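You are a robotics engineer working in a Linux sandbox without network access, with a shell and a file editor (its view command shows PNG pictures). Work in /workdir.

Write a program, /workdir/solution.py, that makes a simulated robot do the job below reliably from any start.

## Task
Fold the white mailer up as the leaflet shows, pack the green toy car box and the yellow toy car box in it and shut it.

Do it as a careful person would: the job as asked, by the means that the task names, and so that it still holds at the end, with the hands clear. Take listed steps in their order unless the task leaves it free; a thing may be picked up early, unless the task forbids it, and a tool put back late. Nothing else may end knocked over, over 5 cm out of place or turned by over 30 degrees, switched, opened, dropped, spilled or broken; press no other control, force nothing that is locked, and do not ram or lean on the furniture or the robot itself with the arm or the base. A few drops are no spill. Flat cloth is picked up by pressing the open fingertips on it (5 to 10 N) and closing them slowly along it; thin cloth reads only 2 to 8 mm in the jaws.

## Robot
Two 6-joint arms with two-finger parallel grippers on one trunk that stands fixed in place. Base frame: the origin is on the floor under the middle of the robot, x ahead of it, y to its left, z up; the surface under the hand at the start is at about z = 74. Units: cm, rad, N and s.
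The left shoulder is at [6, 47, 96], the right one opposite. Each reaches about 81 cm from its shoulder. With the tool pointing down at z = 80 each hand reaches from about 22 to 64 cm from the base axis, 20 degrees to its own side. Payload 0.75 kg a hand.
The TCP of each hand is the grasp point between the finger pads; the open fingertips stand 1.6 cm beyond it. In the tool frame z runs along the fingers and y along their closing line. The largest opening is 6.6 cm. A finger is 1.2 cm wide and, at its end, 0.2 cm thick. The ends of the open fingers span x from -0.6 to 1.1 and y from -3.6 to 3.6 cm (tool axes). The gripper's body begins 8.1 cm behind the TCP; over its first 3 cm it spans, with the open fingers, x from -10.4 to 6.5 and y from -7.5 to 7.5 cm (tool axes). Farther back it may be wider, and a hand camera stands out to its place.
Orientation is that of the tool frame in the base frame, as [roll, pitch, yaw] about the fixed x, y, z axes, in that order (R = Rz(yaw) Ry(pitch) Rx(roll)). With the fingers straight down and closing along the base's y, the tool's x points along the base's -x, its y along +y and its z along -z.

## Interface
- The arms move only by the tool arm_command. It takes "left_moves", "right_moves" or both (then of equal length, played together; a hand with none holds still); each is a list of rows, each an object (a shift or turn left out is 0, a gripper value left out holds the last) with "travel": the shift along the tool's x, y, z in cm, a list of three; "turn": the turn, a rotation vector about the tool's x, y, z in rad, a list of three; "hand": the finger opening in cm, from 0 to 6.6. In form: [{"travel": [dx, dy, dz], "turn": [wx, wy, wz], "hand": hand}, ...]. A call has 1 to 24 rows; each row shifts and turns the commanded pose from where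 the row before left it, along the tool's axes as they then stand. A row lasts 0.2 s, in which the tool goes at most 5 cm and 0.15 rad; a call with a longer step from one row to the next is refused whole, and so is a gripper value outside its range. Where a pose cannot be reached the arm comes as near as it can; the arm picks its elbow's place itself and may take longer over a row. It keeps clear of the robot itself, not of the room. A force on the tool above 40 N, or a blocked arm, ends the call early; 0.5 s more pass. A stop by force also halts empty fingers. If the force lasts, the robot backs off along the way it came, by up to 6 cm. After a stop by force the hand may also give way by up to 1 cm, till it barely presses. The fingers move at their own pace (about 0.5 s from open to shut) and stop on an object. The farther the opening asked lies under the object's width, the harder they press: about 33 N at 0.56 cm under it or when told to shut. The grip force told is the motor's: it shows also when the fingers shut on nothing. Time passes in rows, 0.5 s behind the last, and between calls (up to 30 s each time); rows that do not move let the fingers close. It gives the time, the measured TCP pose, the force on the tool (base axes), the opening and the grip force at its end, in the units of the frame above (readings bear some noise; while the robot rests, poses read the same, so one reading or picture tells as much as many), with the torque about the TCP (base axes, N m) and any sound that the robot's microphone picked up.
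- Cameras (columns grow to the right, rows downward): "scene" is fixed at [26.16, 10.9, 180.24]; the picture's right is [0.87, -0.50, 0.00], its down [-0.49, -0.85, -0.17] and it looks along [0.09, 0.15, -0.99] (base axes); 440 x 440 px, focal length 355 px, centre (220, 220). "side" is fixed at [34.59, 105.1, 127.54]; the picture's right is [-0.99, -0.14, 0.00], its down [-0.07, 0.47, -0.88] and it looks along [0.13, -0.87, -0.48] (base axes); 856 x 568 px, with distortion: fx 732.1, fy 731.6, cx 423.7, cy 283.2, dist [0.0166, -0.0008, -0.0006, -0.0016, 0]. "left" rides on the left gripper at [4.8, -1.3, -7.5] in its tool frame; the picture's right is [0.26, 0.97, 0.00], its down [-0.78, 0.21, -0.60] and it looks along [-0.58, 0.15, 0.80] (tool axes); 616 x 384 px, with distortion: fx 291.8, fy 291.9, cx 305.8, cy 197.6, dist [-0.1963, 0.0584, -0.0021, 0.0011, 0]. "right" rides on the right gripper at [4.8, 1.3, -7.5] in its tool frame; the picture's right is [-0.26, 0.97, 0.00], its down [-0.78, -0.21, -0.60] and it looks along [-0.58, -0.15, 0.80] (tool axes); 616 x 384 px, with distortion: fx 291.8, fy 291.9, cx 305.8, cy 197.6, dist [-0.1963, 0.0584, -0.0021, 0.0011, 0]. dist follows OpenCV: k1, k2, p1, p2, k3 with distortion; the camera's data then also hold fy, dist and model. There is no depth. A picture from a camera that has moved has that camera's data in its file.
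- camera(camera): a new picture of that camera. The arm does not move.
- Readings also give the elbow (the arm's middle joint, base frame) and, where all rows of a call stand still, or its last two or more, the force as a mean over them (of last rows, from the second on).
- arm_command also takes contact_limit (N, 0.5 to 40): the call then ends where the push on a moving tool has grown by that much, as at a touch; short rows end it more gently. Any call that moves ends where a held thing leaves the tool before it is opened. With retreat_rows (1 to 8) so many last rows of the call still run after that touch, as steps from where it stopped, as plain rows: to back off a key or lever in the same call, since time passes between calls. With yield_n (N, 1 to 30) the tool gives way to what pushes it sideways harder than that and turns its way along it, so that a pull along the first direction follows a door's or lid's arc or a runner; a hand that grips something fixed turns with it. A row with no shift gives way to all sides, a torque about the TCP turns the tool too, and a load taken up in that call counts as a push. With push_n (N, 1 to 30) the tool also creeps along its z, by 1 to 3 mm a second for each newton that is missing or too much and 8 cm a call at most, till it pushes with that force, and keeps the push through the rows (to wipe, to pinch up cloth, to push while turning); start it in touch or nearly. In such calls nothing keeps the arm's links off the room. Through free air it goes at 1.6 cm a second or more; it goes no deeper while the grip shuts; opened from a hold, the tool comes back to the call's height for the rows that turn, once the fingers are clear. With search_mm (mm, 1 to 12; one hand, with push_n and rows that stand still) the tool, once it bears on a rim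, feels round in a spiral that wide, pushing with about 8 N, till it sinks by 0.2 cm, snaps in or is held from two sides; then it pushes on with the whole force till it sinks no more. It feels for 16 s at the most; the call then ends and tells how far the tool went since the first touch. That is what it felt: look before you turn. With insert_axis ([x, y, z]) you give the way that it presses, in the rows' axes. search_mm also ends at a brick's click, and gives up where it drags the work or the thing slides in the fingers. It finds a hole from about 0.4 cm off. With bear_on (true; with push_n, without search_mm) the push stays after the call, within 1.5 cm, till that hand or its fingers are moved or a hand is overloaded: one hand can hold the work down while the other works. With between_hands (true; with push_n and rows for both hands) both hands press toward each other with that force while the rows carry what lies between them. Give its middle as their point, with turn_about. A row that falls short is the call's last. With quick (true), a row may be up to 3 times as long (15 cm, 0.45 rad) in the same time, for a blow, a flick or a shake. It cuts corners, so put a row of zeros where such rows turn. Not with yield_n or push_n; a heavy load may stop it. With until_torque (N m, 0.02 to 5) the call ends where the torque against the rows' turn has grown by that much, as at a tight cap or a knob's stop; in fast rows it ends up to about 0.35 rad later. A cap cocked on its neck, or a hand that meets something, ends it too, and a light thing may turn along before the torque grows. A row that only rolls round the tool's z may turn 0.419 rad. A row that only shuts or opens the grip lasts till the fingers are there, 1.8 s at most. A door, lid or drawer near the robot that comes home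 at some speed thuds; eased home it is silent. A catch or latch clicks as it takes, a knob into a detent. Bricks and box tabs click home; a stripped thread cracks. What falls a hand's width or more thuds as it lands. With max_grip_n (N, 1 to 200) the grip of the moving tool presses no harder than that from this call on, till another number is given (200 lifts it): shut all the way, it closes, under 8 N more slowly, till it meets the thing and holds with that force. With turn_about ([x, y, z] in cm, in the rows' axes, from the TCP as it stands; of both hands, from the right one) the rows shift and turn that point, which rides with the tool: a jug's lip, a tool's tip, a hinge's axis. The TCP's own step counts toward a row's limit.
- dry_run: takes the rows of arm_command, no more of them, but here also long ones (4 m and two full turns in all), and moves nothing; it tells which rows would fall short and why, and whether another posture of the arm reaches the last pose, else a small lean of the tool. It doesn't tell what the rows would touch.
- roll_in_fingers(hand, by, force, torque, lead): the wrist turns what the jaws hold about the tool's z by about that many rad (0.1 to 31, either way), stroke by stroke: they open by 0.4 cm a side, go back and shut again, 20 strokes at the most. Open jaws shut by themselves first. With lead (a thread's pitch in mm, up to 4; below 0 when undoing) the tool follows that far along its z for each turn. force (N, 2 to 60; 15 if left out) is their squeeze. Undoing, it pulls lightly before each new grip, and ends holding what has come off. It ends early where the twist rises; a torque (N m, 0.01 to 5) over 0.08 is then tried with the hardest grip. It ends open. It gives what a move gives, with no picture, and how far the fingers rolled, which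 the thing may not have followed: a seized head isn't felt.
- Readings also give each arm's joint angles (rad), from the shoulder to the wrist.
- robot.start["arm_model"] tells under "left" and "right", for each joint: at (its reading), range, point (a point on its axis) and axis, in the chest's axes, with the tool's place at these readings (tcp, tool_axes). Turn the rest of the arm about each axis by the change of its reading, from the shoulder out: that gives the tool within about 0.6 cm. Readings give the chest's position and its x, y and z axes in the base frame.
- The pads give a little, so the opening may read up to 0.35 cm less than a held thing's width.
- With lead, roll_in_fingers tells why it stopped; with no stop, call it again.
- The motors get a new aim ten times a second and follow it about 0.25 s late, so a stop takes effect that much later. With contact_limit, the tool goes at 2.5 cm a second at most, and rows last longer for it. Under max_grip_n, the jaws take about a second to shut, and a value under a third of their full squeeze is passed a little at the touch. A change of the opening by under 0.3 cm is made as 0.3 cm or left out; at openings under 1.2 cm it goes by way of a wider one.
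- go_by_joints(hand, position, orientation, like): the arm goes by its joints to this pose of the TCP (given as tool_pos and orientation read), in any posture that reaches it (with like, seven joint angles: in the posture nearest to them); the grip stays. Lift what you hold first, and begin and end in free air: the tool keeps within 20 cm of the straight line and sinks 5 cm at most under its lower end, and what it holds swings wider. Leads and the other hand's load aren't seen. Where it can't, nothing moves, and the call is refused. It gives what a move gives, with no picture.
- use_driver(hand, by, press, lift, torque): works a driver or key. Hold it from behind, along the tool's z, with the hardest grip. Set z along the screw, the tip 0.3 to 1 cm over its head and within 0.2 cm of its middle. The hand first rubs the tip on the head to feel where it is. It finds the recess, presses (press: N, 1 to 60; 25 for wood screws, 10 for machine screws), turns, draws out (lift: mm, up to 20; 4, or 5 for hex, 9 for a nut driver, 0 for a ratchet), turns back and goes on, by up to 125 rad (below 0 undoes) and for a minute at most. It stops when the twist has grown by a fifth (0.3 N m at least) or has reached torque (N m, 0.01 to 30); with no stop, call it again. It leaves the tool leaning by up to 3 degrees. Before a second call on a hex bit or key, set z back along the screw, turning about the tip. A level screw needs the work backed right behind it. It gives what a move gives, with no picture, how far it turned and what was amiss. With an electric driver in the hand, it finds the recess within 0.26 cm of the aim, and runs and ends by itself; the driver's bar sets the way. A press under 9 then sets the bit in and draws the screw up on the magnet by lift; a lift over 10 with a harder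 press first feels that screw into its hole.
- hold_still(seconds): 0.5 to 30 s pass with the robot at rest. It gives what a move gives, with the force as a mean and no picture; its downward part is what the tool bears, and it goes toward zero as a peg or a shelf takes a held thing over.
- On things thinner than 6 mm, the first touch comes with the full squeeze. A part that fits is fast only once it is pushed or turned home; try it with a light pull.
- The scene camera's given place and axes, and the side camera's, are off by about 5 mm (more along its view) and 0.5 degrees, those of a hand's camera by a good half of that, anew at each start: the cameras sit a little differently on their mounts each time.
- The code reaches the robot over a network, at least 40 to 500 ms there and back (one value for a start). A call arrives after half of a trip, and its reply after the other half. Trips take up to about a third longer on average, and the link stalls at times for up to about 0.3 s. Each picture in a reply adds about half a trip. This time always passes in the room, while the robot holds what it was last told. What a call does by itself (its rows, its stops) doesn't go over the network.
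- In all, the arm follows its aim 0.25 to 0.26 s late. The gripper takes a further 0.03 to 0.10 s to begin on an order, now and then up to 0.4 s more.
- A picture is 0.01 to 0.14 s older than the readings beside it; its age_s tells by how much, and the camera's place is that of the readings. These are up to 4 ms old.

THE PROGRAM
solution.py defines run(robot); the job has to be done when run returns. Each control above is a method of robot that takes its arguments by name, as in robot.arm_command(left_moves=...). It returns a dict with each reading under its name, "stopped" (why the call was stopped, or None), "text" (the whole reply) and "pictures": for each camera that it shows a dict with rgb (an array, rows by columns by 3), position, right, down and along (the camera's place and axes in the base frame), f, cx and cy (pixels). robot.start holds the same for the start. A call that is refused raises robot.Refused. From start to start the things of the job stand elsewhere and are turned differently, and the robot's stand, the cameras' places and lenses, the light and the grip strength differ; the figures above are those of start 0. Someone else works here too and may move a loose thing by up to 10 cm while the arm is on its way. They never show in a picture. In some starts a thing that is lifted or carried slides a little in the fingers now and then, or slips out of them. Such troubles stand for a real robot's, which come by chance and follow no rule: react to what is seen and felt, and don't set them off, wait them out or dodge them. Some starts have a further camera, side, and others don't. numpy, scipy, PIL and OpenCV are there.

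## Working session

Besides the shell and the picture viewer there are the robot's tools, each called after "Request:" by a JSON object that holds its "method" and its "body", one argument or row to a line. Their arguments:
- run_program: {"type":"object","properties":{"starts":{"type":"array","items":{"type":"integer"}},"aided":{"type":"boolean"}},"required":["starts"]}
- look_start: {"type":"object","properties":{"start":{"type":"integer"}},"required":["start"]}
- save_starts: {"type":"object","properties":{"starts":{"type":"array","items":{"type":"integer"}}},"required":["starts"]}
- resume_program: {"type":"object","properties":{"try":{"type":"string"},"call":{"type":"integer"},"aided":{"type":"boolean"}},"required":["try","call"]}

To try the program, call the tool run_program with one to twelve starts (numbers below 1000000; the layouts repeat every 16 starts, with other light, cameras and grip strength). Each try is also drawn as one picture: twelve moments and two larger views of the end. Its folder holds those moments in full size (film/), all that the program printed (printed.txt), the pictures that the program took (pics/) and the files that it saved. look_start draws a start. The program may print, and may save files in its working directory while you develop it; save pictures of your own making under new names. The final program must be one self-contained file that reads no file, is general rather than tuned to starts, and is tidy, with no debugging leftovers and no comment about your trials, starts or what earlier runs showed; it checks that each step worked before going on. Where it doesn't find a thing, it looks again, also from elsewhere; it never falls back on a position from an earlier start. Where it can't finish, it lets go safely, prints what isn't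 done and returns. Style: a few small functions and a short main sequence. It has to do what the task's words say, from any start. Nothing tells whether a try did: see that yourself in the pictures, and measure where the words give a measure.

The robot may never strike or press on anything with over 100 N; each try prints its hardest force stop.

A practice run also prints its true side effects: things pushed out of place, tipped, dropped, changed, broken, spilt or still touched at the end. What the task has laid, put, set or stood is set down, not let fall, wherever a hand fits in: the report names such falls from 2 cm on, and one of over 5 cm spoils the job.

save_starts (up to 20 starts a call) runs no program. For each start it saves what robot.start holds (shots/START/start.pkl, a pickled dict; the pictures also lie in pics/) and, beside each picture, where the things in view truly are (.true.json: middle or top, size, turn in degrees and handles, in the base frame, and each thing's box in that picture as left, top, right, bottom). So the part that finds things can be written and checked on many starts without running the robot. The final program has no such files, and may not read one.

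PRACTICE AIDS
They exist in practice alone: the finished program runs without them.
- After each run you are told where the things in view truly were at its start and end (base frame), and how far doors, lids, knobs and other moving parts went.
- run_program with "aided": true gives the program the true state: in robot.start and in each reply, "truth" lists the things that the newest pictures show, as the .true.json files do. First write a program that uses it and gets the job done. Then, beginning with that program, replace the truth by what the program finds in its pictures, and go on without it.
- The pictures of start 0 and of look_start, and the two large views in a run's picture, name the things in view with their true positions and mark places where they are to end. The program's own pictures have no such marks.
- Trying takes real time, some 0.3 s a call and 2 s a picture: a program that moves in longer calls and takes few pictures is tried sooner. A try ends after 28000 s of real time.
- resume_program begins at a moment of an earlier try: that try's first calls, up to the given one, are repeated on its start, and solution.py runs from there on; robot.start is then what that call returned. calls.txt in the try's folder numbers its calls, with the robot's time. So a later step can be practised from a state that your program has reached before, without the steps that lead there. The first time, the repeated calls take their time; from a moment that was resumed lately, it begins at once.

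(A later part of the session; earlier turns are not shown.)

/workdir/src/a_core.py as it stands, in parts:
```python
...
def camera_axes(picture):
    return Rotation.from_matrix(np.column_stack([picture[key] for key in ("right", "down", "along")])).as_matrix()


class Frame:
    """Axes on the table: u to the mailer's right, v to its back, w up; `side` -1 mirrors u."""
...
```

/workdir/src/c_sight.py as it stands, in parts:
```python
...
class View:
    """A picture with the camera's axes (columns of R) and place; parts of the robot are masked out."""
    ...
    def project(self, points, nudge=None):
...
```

```bash
cd /workdir && cat src/e_fold.py
```

```text
# ---------------------------------------------------------------- folding



class Crease(namedtuple("Crease", "at out up length")):
    """A fold line through `at`; its flap lies along `out` and folds toward `up`."""

    def along(self, angle):
        return np.cos(np.radians(angle)) * self.out + np.sin(np.radians(angle)) * self.up

    def point(self, angle, radius, behind=0.0):
        return self.at + radius * self.along(angle) - behind * self.along(angle + 90)

    def resistance(self, angle, radius):
        """The push that holds the flap at an angle."""
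        bend = np.radians(min(angle, 17 + (angle - 17) / 3))
        return 1.5 * self.length * bend / radius * self.along(angle + 90)


def steps(start, end, step=10):
    return np.linspace(start, end, int(np.ceil(abs(end - start) / step)) + 1)[1:]


def ramp(x, xs, ys):
    return float(np.interp(x, xs, ys))


class Holder:
    """Shut fingers that pin the card to the table and push back against the other hand."""

    def __init__(self, rig, arm, frame, u, v, lean=35, toward=0, push=22.0, camera=-Y, clear=5):
        self.rig, self.arm = rig, arm
        at = lambda w, force=None: frame.seen_by(arm).pose([u, v, w], down(lean, toward), camera, force=force)
        self.pose = at(CARD + 0.05, -push * Z)
        rig.travel({arm: at(1.2)}, clear)
        rig.move({arm: self.pose}, speed=2)

    def against(self, arm, path, speed):
        back = lambda pose: self.pose.force - (0 if pose.force is None else 0.7 * pose.force * [1, 1, 0])
        self.rig.move({arm: path, self.arm: [self.pose._replace(force=back(pose)) for pose in path]}, speed=speed)

    def leave(self, rise=2.0):
        self.rig.move({self.arm: self.pose._replace(force=-3 * Z)})
        tip, R = self.arm.now[:2]
        self.rig.move({self.arm: [Pose(tip + 0.3 * Z - (rise - 2) * R[:, 2], R), Pose(tip + rise * Z - 12 * unit(R[:, 2] * [1, 1, 0]), R)]})


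def catch_edge(rig, arm, holder, side, at, crease, width, preload=8.0):
    """Set one open finger on the table and draw it against a flap's free edge; gives the crease as felt."""
    foot = crease.at * [1, 1, 0] + width * crease.out
    felt = lambda: side.local(arm.now.tip) - side.local(at(foot).tip)
    rig.travel({arm: at(foot + 0.9 * crease.out + 3 * Z)}, clear=8)
    rig.move({arm: at(foot + 0.9 * crease.out + 0.8 * Z)}, speed=5)
    rig.move({arm: at(foot + 0.9 * crease.out, -4 * Z)}, speed=2)
    floor = felt()[2] * Z
    print('floor', felt())
    holder.against(arm, [at(foot + floor + (1 - t) * 0.9 * crease.out, -t * preload * crease.out - 2.5 * Z)
                         for t in np.linspace(0.2, 1, 5)], speed=3)
    print('edge', felt())
    return crease._replace(at=crease.at + floor + (felt() @ crease.out) * crease.out)


def flick(rig, arm, holder, at, crease, width, preload=8.0):
    """Carry the caught edge up by friction and let it go, so that the flap stands off the table."""
    path = [at(crease.point(a, width - 0.1, 0.1), -preload * crease.along(a)) for a in (12, 30, 48, 62)]
    holder.against(arm, path, speed=12)
    holder.against(arm, [at(crease.point(62, width + 0.5)), at(crease.point(35, width + 1.5))], speed=8)


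def push_path(at, crease, width, start, end, reach=1.5):
    """The finger gets in behind a flap that stands off the table and pushes it on."""
    path = []
    for angle in steps(start, end):
        radius = width - ramp(angle, [0, 50], [0.1, reach])
        force = crease.resistance(angle, radius) - ramp(angle, [10, 50], [4, 0]) * crease.along(angle)
        path.append(at(crease.point(angle, radius, 0.14), force, angle))
    return path


def fold_front_wall(rig, frame, angle=162):
    arm, width = rig.right, 6.01
    side = frame.seen_by(arm)
    holder = Holder(rig, rig.left, frame, -0.5, 4, 42)
    at = lambda point, force=None, a=0: side.pose(point, down(ramp(a, [30, 120], [9, 24]), -90), X, OPEN, -Y, force)
    wall = catch_edge(rig, arm, holder, side, at, Crease(np.array([4, -5.4, 0.14]), -Y, Z, 17), width)
    flick(rig, arm, holder, at, wall, width)
    rig.truth('right')
    rig.move({arm: [at(wall.point(15, width + 1.2)), at(wall.point(3, width + 0.9))]}, speed=6)
    path = push_path(at, wall, width, 0, angle)
    holder.against(arm, [at(wall.point(3, width), 3 * Y)] + path, speed=6)
    rig.insist({arm: path[-1]})
    rig.truth('right')
    holder.against(arm, push_path(at, wall, width, angle, 110) + [at(wall.point(80, r), a=100) for r in (4.5, 9)], speed=8)
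    holder.leave()


def fold_back_wall(rig, frame, angle=168):
    """Raise the back wall by its ear, which is flicked up and taken between the jaws."""
    arm = rig.right
    side = frame.seen_by(arm)
    holder = Holder(rig, rig.left, frame, 1, 8.4, 40)
    at = lambda point, force=None: side.pose(point, down(15), -Y, OPEN, X, force)
    ear = catch_edge(rig, arm, holder, side, at, Crease(np.array([8.49, 8.4, 0.14]), X, Z, 5.6), 4.91, 9)
    flick(rig, arm, holder, at, ear, 4.91, 9)
    rig.truth('right')
    wall = Crease(np.array([ear.at[0], 5.4, ear.at[2]]), Y, Z, 17)

    def handle(a, grip=0.0, shift=0 * X, force=None):
        bend, slant = (ramp(a, [0, 45, 90, 120, 150], ys) for ys in ([50, 36, 4, -27, -49], [0, 22, 33, 21, -3]))
        flap, held = (Crease(wall.point(b, 4.2), X, wall.along(b + 90), 5.6) for b in (a, min(a, 150)))
        upright = wall.along(min(a, 150))
        fingers = -np.cos(np.radians(slant)) * held.along(bend) - np.sin(np.radians(slant)) * upright
        return side.pose(flap.point(bend, 1.7, 0.14) + shift, fingers, -upright, grip, held.along(bend - 90), force)

    def turned(start, end, press):
        force = lambda a: wall.resistance(a, 4.2) - ramp(a, [50, 90, 120, 153], press) * wall.along(a)
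        return [handle(a, force=force(a)) for a in steps(start, end)]

    rig.move({arm: [handle(0, 4, 4.6 * X + Z - 0.8 * Y), handle(0, 4, 4.4 * X - 1.1 * Z - 0.8 * Y)]}, speed=8)
    holder.against(arm, [handle(0, 4, 1.8 * X - 1.1 * Z - 0.6 * Y), handle(0, 4), handle(0, 1.3)], speed=4)
    rig.grip(arm, 0, max_grip_n=25)
    holder.leave()
    holder = Holder(rig, rig.left, frame, 2, -2.3, 42, push=25, camera=Y)
    holder.against(arm, turned(0, 85, [2, 2, 2, 2]) + [handle(a) for a in steps(85, 45)], speed=6)
    holder.leave()
    holder = Holder(rig, rig.left, frame, 14.2, -1, 42, push=25)
    path = turned(45, angle, [3, 12, 9, 2])
    holder.against(arm, path, speed=6)
    rig.insist({arm: path[-1]})
    rig.show(arm); print(frame.local(path[-1].tip)); rig.truth('right','side')
    holder.against(arm, [handle(a) for a in steps(angle, 88)], speed=6)
    rig.grip(arm, 2.5, max_grip_n=200)
    rig.move({arm: [handle(88, 2.5, 6 * X + 2 * Z)]})
    holder.leave()


def fold_ear(rig, arm, holder, frame, end, angle=163):
    """Sweep the front (end = -1) or back (1) ear in with shut fingers, low enough to pass under the lid's wing."""
    side = frame.seen_by(arm)
    ear = Crease(np.array([8.49, 5.6 * end, 1.3]), X, -end * Y, 5.6)
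    camera = Y if end > 0 else 0.5 * Z - Y
    at = lambda point, a=0, force=None: side.pose(point, down(50, ramp(a, [60, 140], [0, -12 * end])), camera, force=force)

    def swept(a):
        behind = 0.27 + 0.5 * abs(np.cos(np.radians(a)))
        return at(ear.point(a, 3.3, behind), a, ear.resistance(a, 3.3))

    path = [swept(a) for a in steps(-15, angle, 15)]
    rig.travel({arm: at([11.5, 12.5 * end, 1.3] + 5 * X + 3 * Z)}, clear=8)
    holder.against(arm, [at([11, 12.5 * end, 1.3])] + path, speed=8)
    rig.insist({arm: path[-1]})
    rig.show(arm); rig.truth(arm.name)
    holder.against(arm, path[-2:-7:-1] + [at([18, 2 * end, 4])], speed=8)
    rig.truth(arm.name)


def stand_wall(rig, arm, holder, frame, end):
    """Push the front (end = -1) or back (1) wall upright from outside."""
    side = frame.seen_by(arm)
    at = lambda u, v, w=2.6, force=None: side.pose([u, v * end, w], down(52, 25 * end), Y if end > 0 else -Y, force=force)
    rig.travel({arm: at(17, 9.5, 6)}, clear=8)
    holder.against(arm, [at(12, 9.5), at(6.5, 8.8), at(6.5, 6.0, force=-4 * end * Y)], speed=8)
    rig.show(arm); rig.truth(arm.name,'side')
    holder.against(arm, [at(6.5, 9), at(17, 9.5, 6)], speed=12)


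def hold_inside(rig, arm, frame):
    return Holder(rig, arm, frame, 1.5, -1.3, 22, camera=Y + 0.5 * X, clear=9)


def side_points(outer, inner, reach, behind=0.14):
    """A point on the inner wall, `reach` from its hinge, with the outer wall and the roll at these angles."""
    wall = Crease(np.array([8.83, 0, 0.14]), X, Z, 11)
    top = wall.point(outer, 6.12) + 0.66 * wall.along(outer + inner / 2)
    return wall._replace(at=top).point(outer + inner, reach, behind)


def fold_side(rig, arm, holder, frame):
    side = frame.seen_by(arm)
    at = lambda point, force=None, a=0: side.pose(point, down(ramp(a, [30, 120], [12, 24])), -Y, OPEN, X, force)
    flap = catch_edge(rig, arm, holder, side, at, Crease(np.array([15.61, -0.5, 0.14]), X, Z, 10), 5.7)
    flick(rig, arm, holder, at, flap, 5.7)
    rig.truth(arm.name)
    rig.move({arm: [at(flap.point(15, 6.9)), at(flap.point(3, 6.6))]}, speed=6)
    shift = flap.at - [15.61, 0, 0.14]
    path = push_path(at, flap, 5.7, 0, 50)
    path += [at(side_points(a, b, 4.2) + shift, flap.resistance(a + b, 6), a + b) for a, b in ((5, 65), (15, 80), (25, 90), (35, 100))]
    holder.against(arm, [at(flap.point(3, 5.7), -3 * X)] + path, speed=6)
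    rig.truth(arm.name)
    holder.against(arm, [path[-2], path[-3], at([18.5, -0.5, 8], a=120), at([20, -0.5, 13], a=120)], speed=8)
    rig.truth(arm.name)
    rig.mark('side'+arm.name)
    roll_side(rig, arm, holder, frame)


def roll_side(rig, arm, holder, frame):
    """One fingertip rolls the inner wall over while the other backs the outer wall; then both pinch it home."""
    side = frame.seen_by(arm)

    def jaws(point, lean, grip, force=None, finger=-X):
        v, forward = ramp(lean, [5, 16], [-0.6, -2.4]), ramp(lean, [5, 16, 30], [16, 13, 10])
        return side.pose(np.array(point) + v * Y, turn(Y, lean) @ turn(X, forward) @ -Z, -Y, grip, finger, force)

    def astride(outer, inner, reach, height):
        a = side_points(outer, inner, reach)
        b = Crease(np.array([8.83, 0, 0.14]), X, Z, 11).point(outer, height, 0.14)
        return jaws(a, np.degrees(np.arctan2(a[2] - b[2], b[0] - a[0])), np.linalg.norm(a - b), -Z)

    def st(tag):
        rig.show(arm,tag); f=rig.reply.get(arm.name+'_gripper_force'); T=rig.truth(arm.name,quiet=True); print('   ',[T[k]['now'] for k in[arm.name+x for x in(' outer wall',' wall top',' inner wall')]+['front wall','back wall','lid'] if k in T],f)

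    rig.move({arm: [jaws([24, 0, 11], 30, 0), jaws([23.5, 0, 1.5], 35, 0)]})
    path = [jaws([20, 0, 2.3], 35, 0)]
    path += [jaws(side_points(a, b, s), 35, grip, -X) for a, b, s, grip in
             ((10, 45, 4, 0), (20, 60, 3.7, 1), (30, 75, 3.5, 3), (45, 85, 3.5, 5), (60, 90, 3.5, 6), (68, 95, 3.5, 5.4))]
    holder.against(arm, path, speed=5)
    holder.against(arm, [astride(*row) for row in ((75, 100, 3.5, 4.3), (88, 110, 3.6, 3.3), (89, 125, 3.9, 2.6))], speed=3)
    st('125')
    holder.leave(9.5)
    st('left')
    rig.move({arm: [astride(89, 138, 4.2, 2)] + [jaws([9, 0, w], lean, 4, -2 * Z, X) for w, lean in ((1.6, 12), (1.1, 2))]}, speed=2)
    st('low')
    rig.move({arm: [jaws([9, 0, 1.15], lean, grip, None, X) for lean, grip in ((-1, 3.4), (-4, 2.8), (-2, 2.2), (0, 1.7), (2, 1.3))]}, speed=2)
    st('1.3')
    rig.move({arm: jaws([8.5, 0, 1.2], 4, 0)})
    rig.grip(arm, 0)
    st('hard')
    rig.grip(arm, 0, max_grip_n=8)
    st('shut')
    wall = side.local(arm.now.tip)[0]
    rig.move({arm: [jaws([wall, 0, w], lean, 0, -f * Z)._replace(grip=None) for w, lean, f in ((1.1, 4, 12), (0.8, 1, 18), (0.5, -3, 18))]}, speed=1)
    st('drag')
    rig.move({arm: jaws([wall, 0, 0.7], 2, 0, -2 * Z)._replace(grip=None)}, speed=2)
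    wall = side.local(arm.now.tip)[0]
    rig.grip(arm, 2.8, max_grip_n=200)
    over = lambda w, grip=0.35, force=None: jaws([wall - 0.15, -1.3, w], 2, grip, force, 0 * X)
    rig.move({arm: [over(3.5, 2.8), over(7.8, 2.8), over(7.3)]}, speed=8)
    rig.settle({arm: over(7.3)})
    st('open')
    for k in range(2):
        rig.move({arm: [over(6.5), over(6.35, force=-20 * Z)]}, speed=2)
        st('press')
        rig.move({arm: [over(6.4, force=-2 * Z), over(7.3)]}, speed=2)
    rig.move({arm: jaws([wall + 9, -2, 10], 2, 0)}, speed=8)
    st('end')
```

```bash
cd /workdir && cat src/f_pack.py src/g_lid.py; cat solution.py; cat dev/dv.py dev/mock.py
```

```text
# ---------------------------------------------------------------- packing

CAR = np.array([4.0, 8.5, 1.8])
CAR_GRIP = 8.0


def car_pose(frame, point, grip=None):
    """Jaws across a toy car box that lies along v; the hand leans forward to keep clear of the lid."""
    return frame.pose(point, down(18, -90), Y, grip)


def pick_car(rig, arm, x, y, yaw, twist):
    """Take a toy car box by its long sides, with the wrist's twist as near to `twist` as can be."""
    def cost(frame):
        pose = car_pose(frame, 0.6 * Z)
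        q = arm.joints_for(pose, POSTURE)
        return abs(q[5] - twist) + 10 * (not within_reach(q, 0.2)) + 10 * (not clear_of_platform(pose))

    car = min((Frame(x, y, yaw + a) for a in (-90, 90)), key=cost)
    rig.travel({arm: car_pose(car, 4 * Z, OPEN)}, clear=9)
    rig.move({arm: car_pose(car, 0.6 * Z)}, speed=5)
    rig.settle({arm: car_pose(car, 0.6 * Z)}, 0.2)
    rig.grip(arm, 0, max_grip_n=CAR_GRIP)
    rig.show(arm)
    rig.move({arm: car_pose(car, 3 * Z)}, speed=5, resume=0)
    rig.show(arm)


def pack_car(rig, arm, frame, place):
    side = frame.seen_by(arm)
    at = lambda w, grip=None: car_pose(side, [2.55, 0.3, w], grip)
    pick_car(rig, arm, *place, arm.joints_for(at(1), POSTURE)[5])
    rig.travel({arm: car_pose(side, [17, -2, 3])}, clear=3)
    rig.move({arm: [car_pose(side, [15, -1, 8.5]), car_pose(side, [6, -0.3, 8.5]), at(8.5)]}, speed=10, resume=0)
    rig.settle({arm: at(8.5)})
    rig.show(arm); rig.truth(arm.name, 'side')
    rig.move({arm: at(2)}, speed=5, resume=0)
    rig.move({arm: at(0.8)._replace(force=-Z)}, speed=2, resume=0)
    rig.show(arm)
    rig.grip(arm, 4.7, max_grip_n=200)
    rig.move({arm: [at(3.5), at(9, 3)]}, speed=6)
    rig.move({arm: car_pose(side, [17, -2, 12])})


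# ---------------------------------------------------------------- shutting

LID = Crease(np.array([0, 5.4, 6.24]), Z, -Y, 15.4)


def on_lid(arm, frame, u=1.5, w=15.2, grip=None, force=None):
    return frame.seen_by(arm).pose([u, 5.4, w], down(42), -X, grip, None, force)


def take_lid(rig, arm, frame):
    """Take the upright lid from above, across its tuck flap."""
    rig.travel({arm: on_lid(arm, frame, 13, 19, OPEN)}, clear=17)
    rig.move({arm: [on_lid(arm, frame, 6, 18), on_lid(arm, frame, grip=4), on_lid(arm, frame, grip=1.5)]}, speed=6)
    rig.grip(arm, 0)


def leave_lid(rig, arm, frame):
    rig.move({arm: on_lid(arm, frame)}, speed=4)
    rig.grip(arm, 3.5)
    rig.move({arm: [on_lid(arm, frame, 6, 18), on_lid(arm, frame, 16, 19)]})


def fold_wing(rig, arm, other, frame, angle=160):
    side = frame.seen_by(arm)
    wing = Crease(np.array([7.7, 5.4, 11.8]), X, -Y, 9.5)
    at = lambda point, a, force=None: side.pose(point, down(70, ramp(a, [0, 150], [20, -22])), Z, force=force)
    swept = lambda a: at(wing.point(a, 4.2, 0.35), a, wing.resistance(a, 4.2))
    rig.travel({arm: at([19, 10, 13], 0)}, clear=12)
    take_lid(rig, other, frame)
    rig.move({other: on_lid(other, frame, force=-8 * Z)})
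    rig.show(other); rig.truth('side')
    path = [swept(a) for a in steps(-25, angle, 15)]
    rig.move({arm: [at(wing.point(-30, 5), 0)] + path}, speed=6)
    rig.insist({arm: path[-1]})
    rig.show(arm); rig.show(other); print(frame.local(path[-1].tip)); rig.truth('side', arm.name)
    rig.move({arm: path[-2:-8:-1] + [at([16, 0, 12], 80)]}, speed=8)
    leave_lid(rig, other, frame)
    rig.truth('side', 'scene')


def tuck_crease(lid):
    return Crease(LID.point(lid, 10.4), LID.along(lid), LID.along(lid + 90), 14.5)


class Backstop(Holder):
    """A fingertip behind the back wall, so that the mailer cannot slide away."""

    def __init__(self, rig, arm, frame):
        self.rig, self.arm, self.side = rig, arm, frame.seen_by(arm)
        self.pose = self.at(0, 6.0)._replace(force=np.zeros(3))
        rig.travel({arm: self.at(13, 10)}, clear=8)
        rig.move({arm: [self.at(3, 8), self.at(0, 6.5)]}, speed=8)
        rig.settle({arm: self.pose})

    def at(self, u, v):
        return self.side.pose([u, v, 4.6], down(55, 30), Z - 0.3 * Y)

    def leave(self):
        self.rig.move({self.arm: [self.at(2, 8.5), self.at(15, 11)]})


def crease_tuck(rig, arm, stop, frame, angle=104):
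    """Take the tuck flap by its side and bend it forward."""
    side = frame.seen_by(arm)

    def at(t, u=5.6, grip=None, force=None):
        flap = tuck_crease(t / 8)
        return side.pose(flap.point(t, 3.0) + u * X, -np.sin(1.15) * X - np.cos(1.15) * flap.along(t), flap.along(t), grip, None, force)

    rig.travel({arm: at(0, 12, 4)}, clear=17)
    rig.move({arm: [at(0), at(0, grip=1.5)]}, speed=6)
    rig.grip(arm, 0)
    stop.against(arm, [at(t, force=t / 80 * Y - 2 * Z) for t in steps(0, angle)], speed=6)
    rig.show(arm); rig.truth('side', 'scene')
    stop.against(arm, [at(t) for t in steps(angle, 58)], speed=6)
    rig.grip(arm, 2.5)
    rig.move({arm: at(58, 13)})
    rig.truth('side', 'scene')


def shut_lid(rig, arm, stop, frame):
    """One fingertip folds the tuck flap on while the other backs the lid; together they carry it behind the front wall."""
    side = frame.seen_by(arm)

    def jaws(point, tilt, grip, force=None, finger=-Y):
        return side.pose(point + 0.5 * X, turn(X, tilt) @ down(ramp(point[2], [9, 13.5, 18], [5, 28, 45])), X, grip, finger, force)

    def pushing(lid, tuck, grip, tilt):
        flap = tuck_crease(lid)
        return jaws(flap.point(tuck, 4, 0.35), tilt, grip, flap.resistance(tuck, 4))

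    def astride(lid, tuck, reach=3.6):
        a, b = tuck_crease(lid).point(tuck, reach, 0.2), LID.point(lid, 6.6, 0.2)
        tilt = np.degrees(np.arctan2(b[2] - a[2], b[1] - a[1]))
        return jaws(a, tilt, np.linalg.norm(a - b), 2.5 * LID.along(lid + tuck + 90) + 2 * LID.along(lid + 90))

    def st(): rig.show(arm); rig.truth('side')
    over = tuck_crease(3).point(52, 4, 1.5)
    rig.travel({arm: jaws(over + 12 * X, 0, OPEN)}, clear=17)
    rig.move({arm: jaws(over, 0, OPEN)})
    path = [pushing(*row) for row in ((4, 54, OPEN, 0), (14, 68, OPEN, 0), (17, 85, OPEN, -3), (18, 98, 5.8, -6))]
    stop.against(arm, path + [astride(lid, 110, ramp(lid, [22, 56], [3.9, 3.4])) for lid in steps(14, 56)], speed=8)
    st()
    stop.against(arm, [astride(64, 108, 3.2), astride(70, 104, 2.8)], speed=3)
    st()
    press = lambda lid, tilt, force: jaws(LID.point(lid, 6.6, 0.2), tilt, 5.2, force * LID.along(lid + 90), Y)
    stop.against(arm, [press(71, 25, 2)._replace(grip=4.8), press(73, 10, 2), press(80, -5, 3), press(90, -14, 4)], speed=3)
    st()
    rig.move({arm: press(90, -14, 12)})
    st()
    rig.move({arm: [press(90, -14, 2), press(60, -10, 0)]}, speed=4)
    st()
    stop.leave()
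    top = lambda w, force=None: side.pose([0, -4, w], down(15), X, 0, None, force)
    rig.move({arm: [top(10), top(6.5)]}, speed=4)
    st()
    rig.move({arm: top(6.3, -10 * Z)}, speed=4)
    st()
    rig.move({arm: [top(6.5), top(9)]}, speed=4)
    rig.move({arm: jaws(np.array([17, -5, 12]), 0, OPEN)})
    st()
import sys; sys.path.insert(0,'/workdir/dev')
from dv import *
def run(robot):
    b=Dev(robot); L,R=b.arms
    rest=lambda a:Pose(np.array([36,8-31*a.side,98.]),DOWN,OPEN)
    b.move({a:rest(a) for a in b.arms},by_joints=True)
    v=b.look(); place=search(v,np.array([36,20,0.]),{},np.arange(-180,180,4))
    place,_=fit([v],[(0,0)],place,{},[],(6,3,2)); print(place)
    F=Frame(place[0]+1,place[1]-4,-90); S=[]; raw=[]
    for point,fingers,camera in SURVEY:
        b.move({a:F.seen_by(a).pose(point,fingers,camera,OPEN) for a in b.arms},by_joints=True)
        for a in b.arms:
            w=b.look(a); raw.append((a.name,a.q.copy(),b.robot.n))
            if not MOCK[0] and sight_blank(w,place): S.append((a,a.q,w.R,w.eye))
    pickle.dump((place,[(a.name,q,R,p) for a,q,R,p in S],raw),open('sight.pkl','wb'))
    if S: adjust(b,S)
    b.move({a:rest(a) for a in b.arms},by_joints=True)
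    v=b.look(); print(fit([v],[(0,0)],place,{},[],(6,3,2))[0]); b.truth()
"""dev helpers on top of src/*.py"""
import sys,os,re,pickle,glob
for _f in sorted(glob.glob('/workdir/src/[a-y]_*.py')): exec(compile(open(_f).read(),_f,'exec'))
np.set_printoptions(precision=2,suppress=True,linewidth=200)
DOWN=np.diag([-1.,1,-1])
class Counter:
    def __init__(s,robot): s.r=robot; s.n=0; s.start=robot.start; s.Refused=robot.Refused
    def __getattr__(s,k):
        f=getattr(s.r,k)
        def g(**kw):
            r=f(**kw); s.n+=1
            if 'truth' in r and r.get('pictures'): s.truth=r['truth']
            with open('log.pkl','ab') as o: pickle.dump(dict(n=s.n,kind=k,kw=kw,r=r),o)
            t=r.get('text','')
            extra=[l[:110] for l in t.split('\n') if l and not re.match(r'(t:|left_|right_|chest|stops so|left joints|right joints)',l)] if k!='camera' else []
            if extra: print(s.n,'>>',extra)
            if STRICT[0] and r.get('stopped'): raise SystemExit('stopped')
            return r
        return g
class Dev(Rig):
    def __init__(s,robot,resume=None):
        c=Counter(robot); s.mem={}
        if resume:
            st=pickle.load(open(glob.glob(f'/workdir/runs/{resume[0]}*')[0]+f'/state/{resume[1]}.pkl','rb'))
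            c.n=st['n']; c.start=st['start']; Rig.__init__(s,c); s.mem=st['mem']
            for a in s.arms: a.__dict__.update(st[a.name])
        else: Rig.__init__(s,c)
        s.start={k:v for k,v in c.start.items()}
        os.makedirs('state',exist_ok=True)
    def mark(s,name):
        s.take(s.robot.hold_still(seconds=0.5))
        pickle.dump(dict(n=s.robot.n,start=s.start,mem=s.mem,left=s.left.__dict__,right=s.right.__dict__),open(f'state/{name}.pkl','wb'))
        print('MARK',name,'call',s.robot.n)
    def truth(s,*cams,tag='',quiet=False):
        T={}
        for c in cams or ('scene',):
            s.robot.camera(camera=c); T.update({t['name'].replace('white mailer ',''):t for t in s.robot.truth})
        m=T.get('white mailer',{})
        if 'centre' in m:
            yaw=m['yaw']
            for k in('front wall','back wall','left outer wall','right outer wall'):
                if k in T: a=np.degrees(np.arctan2(T[k]['axis'][1],T[k]['axis'][0])); yaw=(m['yaw']*2+(a-m['yaw']+45)%90-45)/2; break
            s.mem['F']=Frame(*m['centre'][:2],yaw)
        if not quiet: print(s.robot.n,tag,'T',m.get('centre'),m.get('yaw'),m.get('tilt') or '',' '.join(''.join(w[0] for w in k.split())+':%.0f'%t['now'] for k,t in sorted(T.items()) if 'now' in t and abs(t['now'])>0.5))
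        return T
    def show(s,arm,tag='',F=None):
        p=arm.now.tip
        F=F or s.mem['F']; print(s.robot.n,tag,arm.name[0],'tip',F.local(p),'F',(arm.force@F.axes).round(0),'w',arm.width)
def readlog(run):
    L=[]
    with open(sorted(glob.glob(f'/workdir/runs/{run}*'))[-1]+'/log.pkl','rb') as f:
        while True:
            try: L.append(pickle.load(f))
            except EOFError: return L
MOCK=[0]; STRICT=[0]
import json
sys.path.insert(0,'/workdir/dev')
import lib as _lib
def tfolds(T):
    if isinstance(T,list): T={t['name'].replace('white mailer ',''):t for t in T}
    return {k.replace('lid wing','wing').replace('tuck flap','tuck'):t['now'] for k,t in T.items() if 'now' in t}
def overlay(pic,F,folds,col=(0,0,255),im=None,s=2):
    if im is None: im=cv2.resize(np.array(pic['rgb'])[...,::-1].copy(),None,fx=s,fy=s,interpolation=cv2.INTER_CUBIC)
    for n,(R,t) in place_panels(folds).items():
        P=np.array([[u,v,.14] for u,v in PANELS[n].outline])@R.T+t
        q=(_lib.project(pic,F(P))+.5)*s-.5
        cv2.polylines(im,[np.clip(q*16,-1e6,1e6).astype('i4')],True,col,1,cv2.LINE_AA,4)
    return im

ABBR={''.join(w[0] for w in n.split())+('g' if 'wing' in n else ''):n for n in PANELS}
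def fo(skip='',**k): return dict({ABBR[a]:v for a,v in k.items()},skip=[ABBR[a] for a in skip.split()])
"""Offline check of a solution.py: reach, joint limits, table, platform and hand-hand clearance."""
import sys,os,pickle,itertools; sys.path.insert(0,'/workdir/dev')
from dv import *
import dv
def box(x,y,z): return np.array(list(itertools.product(x,y,z)),float)
def parts(h,w):
    g=w/2; P=[]
    for s in(1,-1):
        P.append(np.vstack([box((-.55,.6),(s*g,s*(g+.2)),(1.6,)),box((-2.9,2.9),(s*(g+.4),s*(g+2.7)),(-4.7,)),box((-2,2),(s*(g+.6),s*(g+2.7)),(-7.7,))]))
    P.append(np.vstack([box((-1.8,1.8),(-7.5,7.5),(-7.7,-10.4)),box((-3.2,3.2),(-1.5,1.5),(-10.4,))]))
    s=-1 if h=='left' else 1
    P.append(np.vstack([box((4.2,6.5),(s*.2,s*2.5),(-7.2,-9.6)),box((2,),(0,),(-9,))]))
    P.append(np.vstack([box((-10.4,-6),(-2.3,2.3),(-9.5,-14)),box((-2,),(-1,1),(-13,))]))
    P.append(box((-2.6,2.6),(-2.8,2.8),(-10.4,-22.5)))
    return P
def dist(A,B):
    v=A.mean(0)-B.mean(0)
    if v@v>900: return 9.
    for i in range(60):
        s=A[np.argmin(A@v)]-B[np.argmax(B@v)]; d=v-s
        if d@d<1e-9 or v@v<1e-4 or v@d<1e-3*(v@v): break
        v=v-d*min(1,v@d/(d@d))
    return np.linalg.norm(v)
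def plat(P):
    return min(dist(P,box((-5,16.9),(y-10,y+10),(70,83))) for y in [P[:,1].mean()])
NAMES=['f','f','rail','cam','d405','body','arm']
def cards(F,folds):
    C={}
    for n,(R,t) in place_panels(folds).items():
        if folds.get(n,0) is None or n=='base' or n in folds.get('skip',()): continue
        P=np.array([[u,v,w] for u,v in PANELS[n].outline for w in(0,CARD)])@R.T+t
        if P[:,2].max()>0.5: C[''.join(w[0] for w in n.split())+('g' if 'wing' in n else '')]=F(P)
    return C
class Refused(Exception): pass
class Mock:
    Refused=Refused
    def __init__(s,start,state=None):
        s.start=start; s.arm={h:Arm(h,start) for h in('left','right')}; s.n=0
        if state:
            for h,a in s.arm.items(): a.__dict__.update(state[h])
            s.n=state['n']
        s.c={h:a.command.copy() for h,a in s.arm.items()}; s.q={h:a.q.copy() for h,a in s.arm.items()}; s.w={h:a.width for h,a in s.arm.items()}; s.rig=None; s.rows=0
    def world(s,h):
        a=s.arm[h]; q=s.q[h]+(getattr(s.rig,h).offset if s.rig else 0)
        p,R=a.forward(q); P=[x@R.T+p for x in parts(h,s.w[h])]
        pl=chain(q)[2]@a.mirror; e,w=pl[2],pl[3]; d=(e-w)/30; cube=box((-2.2,2.2),(-2.2,2.2),(-2.2,2.2))
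        P.append(np.vstack([cube+w+d*2,cube*1.2+w+d*10,cube*.8+e]))
        return P
    def reply(s,stopped=None):
        r=dict(stopped=stopped,text='',pictures={})
        for h,a in s.arm.items():
            p,R=a.forward(s.q[h])
            r.update({h+'_gripper_force':0,h+'_tool_pos':list(p),h+'_orientation':list(Rotation.from_matrix(R).as_euler('xyz')),h+'_width':s.w[h],h+'_contact_force':[0,0,0],h+'_moment':[0,0,0],h+'_joint angles':np.insert(s.q[h],2,0)})
        return r
    def arm_command(s,left_moves=None,right_moves=None,**kw):
        M={h:m for h,m in(('left',left_moves),('right',right_moves)) if m}; worst={}; hits={}; s.n+=1
        def note(k,v):
            if k not in worst or v<worst[k]: worst[k]=v
        for i in range(len(next(iter(M.values())))):
            s.rows+=1
            for h,m in M.items():
                a=s.arm[h]; p,R=a.forward(s.c[h]); row=dict(travel=[0,0,0],turn=[0,0,0])|m[i]
                note(h[0]+' step',min(5-np.linalg.norm(row['travel']),(.15-np.linalg.norm(row['turn']))*10))
                q=a.inverse(p+R@row['travel'],R@spin(row['turn']),s.c[h]); s.w[h]=row.get('hand',s.w[h])
                m_=np.minimum(q-JOINT_LOW,JOINT_HIGH-q); note(h[0]+' joint%d'%m_.argmin(),m_.min()*10-0.3); note(h[0]+' sing',abs(q[4])*10-1.5); note(h[0]+' jump',0.5-np.abs(q-s.c[h]).max())
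                s.c[h]=q; sag=a.lead(q,0*q,np.zeros(3)); f=a.lead(q,1+0*q,np.zeros(3))-sag
                s.q[h]=row.get('_q',s.q[h])
            W={h:s.world(h) for h in s.c}
            for h in M:
                note(h[0]+' table',min(x[:,2].min() for x in W[h][2:])-74.3-0.7)
                note(h[0]+' plat',min(plat(x) for x in W[h])-1.5)
            fo=s.rig.mem.get('folds') if s.rig else None
            if fo is not None:
                C=cards(s.rig.mem['F'],fo)
                for h in M:
                    for pn,x in zip(NAMES,W[h]):
                        for cn,c in C.items():
                            if (x.min(0)>c.max(0)+1).any() or (c.min(0)>x.max(0)+1).any(): continue
                            d=dist(x,c)
                            if d<0.4: hits.setdefault(f"{h[0]}{pn}-{cn}",[]).append((i,d))
            note('hands',min(dist(a,b) for a in W['left'] for b in W['right'])-2.0)
        bad={k:round(float(v),1) for k,v in worst.items() if v<0}
        if bad: print(s.n,'** MOCK',bad)
        if hits: print(s.n,'** MOCK card',' '.join(f"{k}[{v[0][0]}-{v[-1][0]}]{min(d for _,d in v):.1f}" for k,v in hits.items()),'of',i+1)
        return s.reply()
    def hold_still(s,**kw): s.n+=1; return s.reply()
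    def camera(s,camera): s.n+=1; return dict(stopped=None,truth=[],pictures={camera:s.start['pictures'].get(camera)})
if __name__=='__main__':
    src=open('/workdir/solution.py').read(); m=re.search(r"Dev\(robot,\('(\w+)','(\w+)'\)",src)
    if m:
        st=pickle.load(open(glob.glob(f'/workdir/runs/{m[1]}*')[0]+f'/state/{m[2]}.pkl','rb')); M=Mock(st['start'],st)
    else: M=Mock(pickle.load(open(f'/workdir/shots/{sys.argv[1] if len(sys.argv)>1 else 14}/start.pkl','rb')))
    os.makedirs('/tmp/mock',exist_ok=True); os.chdir('/tmp/mock'); open('log.pkl','w').close()
    r0=dv.Arm.row; dv.Arm.row=lambda a,q,*k:dict(r0(a,q,*k),_q=q)
    i0=dv.Dev.__init__
    def init(s,*a,**k): i0(s,*a,**k); M.rig=s
    dv.Dev.__init__=init; dv.Dev.show=lambda *a,**k:None; dv.Dev.truth=lambda s,*c,**k:([s.robot.camera(camera=x) for x in c or('scene',)],{})[1]; dv.MOCK[0]=1
    ns={}; exec(src,ns); ns['run'](M); print('mock done',M.n,'calls',M.rows,'rows')
```

```bash
cd /workdir; cat dev/mont.py dev/lib.py dev/qs.py dev/tr.py; ls runs
```

```text
import sys,glob,cv2,numpy as np
# usage: mont.py run cam[,cam] cols [x0 y0 x1 y1 scale] [from:to]
run=sorted(glob.glob(f'/workdir/runs/{sys.argv[1]}*'))[-1] if sys.argv[1]!='last' else sorted(glob.glob('/workdir/runs/*'))[-1]
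cams=sys.argv[2].split(','); cols=int(sys.argv[3]); a=sys.argv[4:]
sl=slice(None)
if a and ':' in a[-1]: sl=slice(*[int(x) if x else None for x in a.pop().split(':')])
fs=[f for f in sorted(glob.glob(run+'/pics/*.png'),key=lambda f:int(f.split('/')[-1].split('_')[0])) if f[:-4].split('_')[-1] in cams and '/000_' not in f][sl]
ims=[]
for f in fs:
    im=cv2.imread(f)
    if f[:-4].split('_')[-1] in('left','right'): im=im[::-1,::-1]
    if len(a)>=4: im=im[int(a[1]):int(a[3]),int(a[0]):int(a[2])]
    s=float(a[-1]) if len(a) in(1,5) else 1
    im=cv2.resize(im,None,fx=s,fy=s,interpolation=cv2.INTER_CUBIC if s>1 else cv2.INTER_AREA)
    cv2.putText(im,f.split('/')[-1][:-4],(3,14),0,0.5,(0,255,255),1); ims.append(im)
H=max(i.shape[0] for i in ims);W=max(i.shape[1] for i in ims)
out=np.zeros((H*((len(ims)+cols-1)//cols),W*min(cols,len(ims)),3),np.uint8)
for k,i in enumerate(ims): out[k//cols*H:k//cols*H+i.shape[0],k%cols*W:k%cols*W+i.shape[1]]=i
cv2.imwrite('/workdir/view/a.png',out); print(run,len(ims),out.shape)
import numpy as np, json, time
from scipy.spatial.transform import Rotation as Rot
np.set_printoptions(precision=2,suppress=True,linewidth=200)
D=np.diag([-1.,1,-1])
def rz(a): return Rot.from_euler('z',a,degrees=True).as_matrix()
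def ry(a): return Rot.from_euler('y',a,degrees=True).as_matrix()
def rx(a): return Rot.from_euler('x',a,degrees=True).as_matrix()
def pose(r,h):
    return np.array(r[h+'_tool_pos'],float), Rot.from_euler('xyz', r[h+'_orientation']).as_matrix()
def rows_to(p,R,p1,R1,hand=None,step=3.0,astep=0.12,n=None):
    w=Rot.from_matrix(R.T@R1).as_rotvec()
    if n is None: n=max(1,int(np.ceil(max(np.linalg.norm(p1-p)/step,np.linalg.norm(w)/astep))))
    rows=[];Rc=R
    for i in range(n):
        row={'travel':[float(v) for v in Rc.T@(p1-p)/n],'turn':[float(v) for v in w/n]}
        if hand is not None: row['hand']=hand
        rows.append(row); Rc=Rc@Rot.from_rotvec(w/n).as_matrix()
    return rows
import cv2
def load_pic(path):
    c=json.load(open(path+'.json')); c['rgb']=cv2.imread(path+'.png')[...,::-1].copy(); return c
def camR(c):
    M=np.array([c['right'],c['down'],c['along']],float); U,_,Vt=np.linalg.svd(M); return U@Vt
def project(c,P,R=None,pos=None):
    R=camR(c) if R is None else R
    pos=np.array(c['position']) if pos is None else pos
    q=(np.asarray(P,float)-pos)@R.T
    z=np.maximum(q[...,2],1e-3)
    x,y=q[...,0]/z,q[...,1]/z
    if 'dist' in c:
        k1,k2,p1,p2,k3=c['dist']; r2=x*x+y*y; g=1+r2*(k1+r2*(k2+r2*k3))
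        x,y=x*g+2*p1*x*y+p2*(r2+2*x*x), y*g+p1*(r2+2*y*y)+2*p2*x*y
    return np.stack([c['f']*x+c['cx'],c.get('fy',c['f'])*y+c['cy']],-1)
def rectify(c,pose3,ur=(-24,24),vr=(-14,30),res=25,z=74.3,R=None,pos=None):
    u=np.arange(ur[0],ur[1],1/res); v=np.arange(vr[1],vr[0],-1/res)
    U,V=np.meshgrid(u,v); a=pose3[2]
    P=np.stack([pose3[0]+U*np.cos(a)-V*np.sin(a),pose3[1]+U*np.sin(a)+V*np.cos(a),0*U+z],-1)
    m=project(c,P,R,pos).astype(np.float32)
    return cv2.remap(c['rgb'],m[...,0],m[...,1],cv2.INTER_CUBIC)
def ray(c,px,R=None):
    R=camR(c) if R is None else R
    K=np.array([[c['f'],0,c['cx']],[0,c.get('fy',c['f']),c['cy']],[0,0,1]])
    p=cv2.undistortPointsIter(np.array(px,float).reshape(-1,1,2),K,np.array(c.get('dist',np.zeros(5)),float),None,None,(3,30,1e-6)).reshape(-1,2)
    return np.c_[p,np.ones(len(p))]@R
def hit(c,px,val=74.,ax=2):
    d=ray(c,px); o=np.array(c['position']); return o+d*((val-o[ax])/d[:,ax])[:,None]
import sys; sys.path.insert(0,'/workdir/dev')
from dv import *
st=pickle.load(open('/workdir/shots/14/start.pkl','rb'))
A=[Arm(h,st) for h in('right','left')]
def qs(tag,point,fingers,camera,F=Frame(38,5,-90)):
    print(tag.ljust(28),*[a.joints_for(F.seen_by(a).pose(point,fingers,camera),POSTURE).round(1) for a in A])
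"""trace of tips: tr.py run state_run mark x y yaw [from to]"""
import sys; sys.path.insert(0,'/workdir/dev')
from dv import *
a=sys.argv; st=pickle.load(open(glob.glob(glob.glob(f'/workdir/runs/{a[1]}*')[0]+'/state/*.pkl')[0],'rb'))
L=readlog(a[1]); F=Frame(*map(float,a[2:5])); lo,hi=(int(a[5]),int(a[6])) if len(a)>5 else (0,9999)
A={h:Arm(h,st['start']) for h in('left','right')}
for h in A: A[h].offset=st[h]['offset']
for l in L:
    if l['kind']!='arm_command' or not lo<=l['n']<=hi: continue
    o=''
    for h,m in A.items():
        m.read(l['r'])
        if h+'_moves' in l['kw']:
            p=m.now; y=p.R[:,1]*m.width/2
            o+=f" {h[0]}{len(l['kw'][h+'_moves'])} {F.local(p.tip+y)} {F.local(p.tip-y) if m.width>1 else ''} F {(m.force@F.axes).round(0)}"
    print(l['n'],o)
002_start0
003_start0
004_start0
005_start0
006_start0
007_start0
008_start0
009_start0
010_start14
011_start14
012_start14
013_start14
014_start14
015_start14
016_start14
017_start14
018_start14
019_start14
020_start14
021_start14
022_start14
023_start14
024_start14
025_start14
026_start14
027_start14
028_start14
029_start14
030_start14
031_start14
032_start14
033_start14
034_start14
035_start14
036_start14
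037_start14
038_start14
039_start14
040_start14
041_start14
```

View /workdir/start0/pics/000_scene.png

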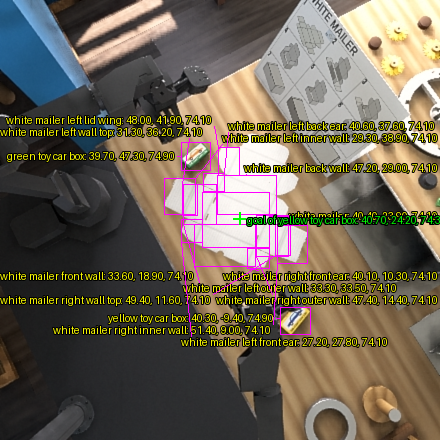

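View /workdir/start0/pics/000_side.png

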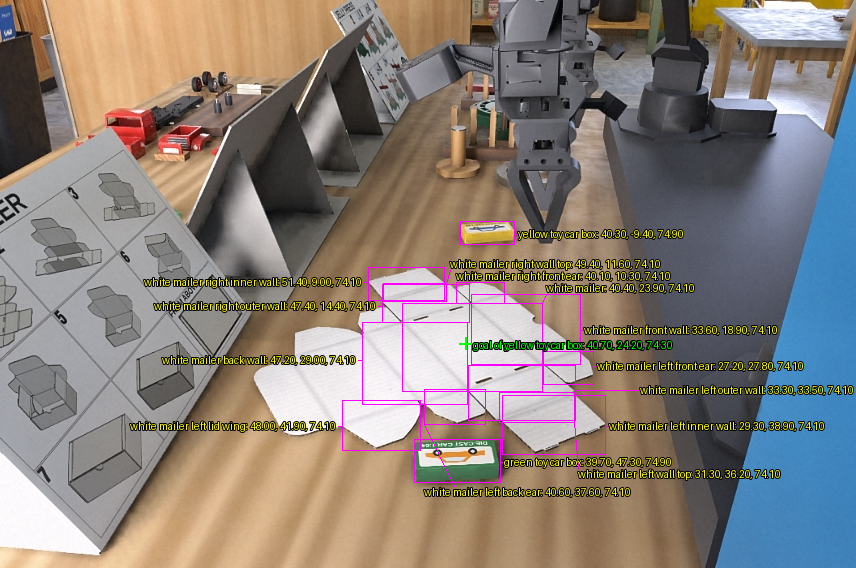

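```bash
cd /workdir && cat > /tmp/c1.py <<'E'
import sys; sys.path.insert(0,'/workdir/dev')
from dv import *
out=[]
for s in range(16):
    st=pickle.load(open(f'shots/{s}/start.pkl','rb')); pic=st['pictures']['scene']
    T=json.load(open(glob.glob(f'shots/{s}/pics/*scene.true.json')[0]))['things']
    v=View(pic,camera_axes(pic),np.array(pic['position']))
    row=[]
    for n in('green','yellow'):
        t=[t for t in T if t['name'].startswith(n)]
        if not t: row.append(np.zeros((112,140,3),'u1')); continue
        t=t[0]
        if s==0: print(t)
        F=Frame(*t['centre'][:2],t['yaw']) if 'centre' in t else None
        u,w=np.meshgrid(np.arange(-7,7,.1),np.arange(5.6,-5.6,-.1))
        px=v.project(F(np.stack([u,w,0*u+1.8],-1))).astype('f4')
        row.append(cv2.remap(np.array(pic['rgb']),px[...,0],px[...,1],cv2.INTER_CUBIC)[:112,:140])
    out.append(np.hstack(row))
cv2.imwrite('view/a.png',np.vstack([np.hstack(out[i:i+4]) for i in range(0,16,4)])[...,::-1])
E
python3 /tmp/c1.py
```

```text
{'name': 'green toy car box', 'centre': [39.7, 47.3, 74.9], 'size': [8.5, 4.0, 1.8], 'yaw': 12.0, 'tilt': 0, 'foot_top_z': [74.0, 75.8], 'box': [181, 142, 210, 170]}
{'name': 'yellow toy car box', 'centre': [40.3, -9.4, 74.9], 'size': [8.5, 4.0, 1.8], 'yaw': 19.0, 'tilt': 0, 'foot_top_z': [74.0, 75.8], 'box': [280, 307, 310, 334]}
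```

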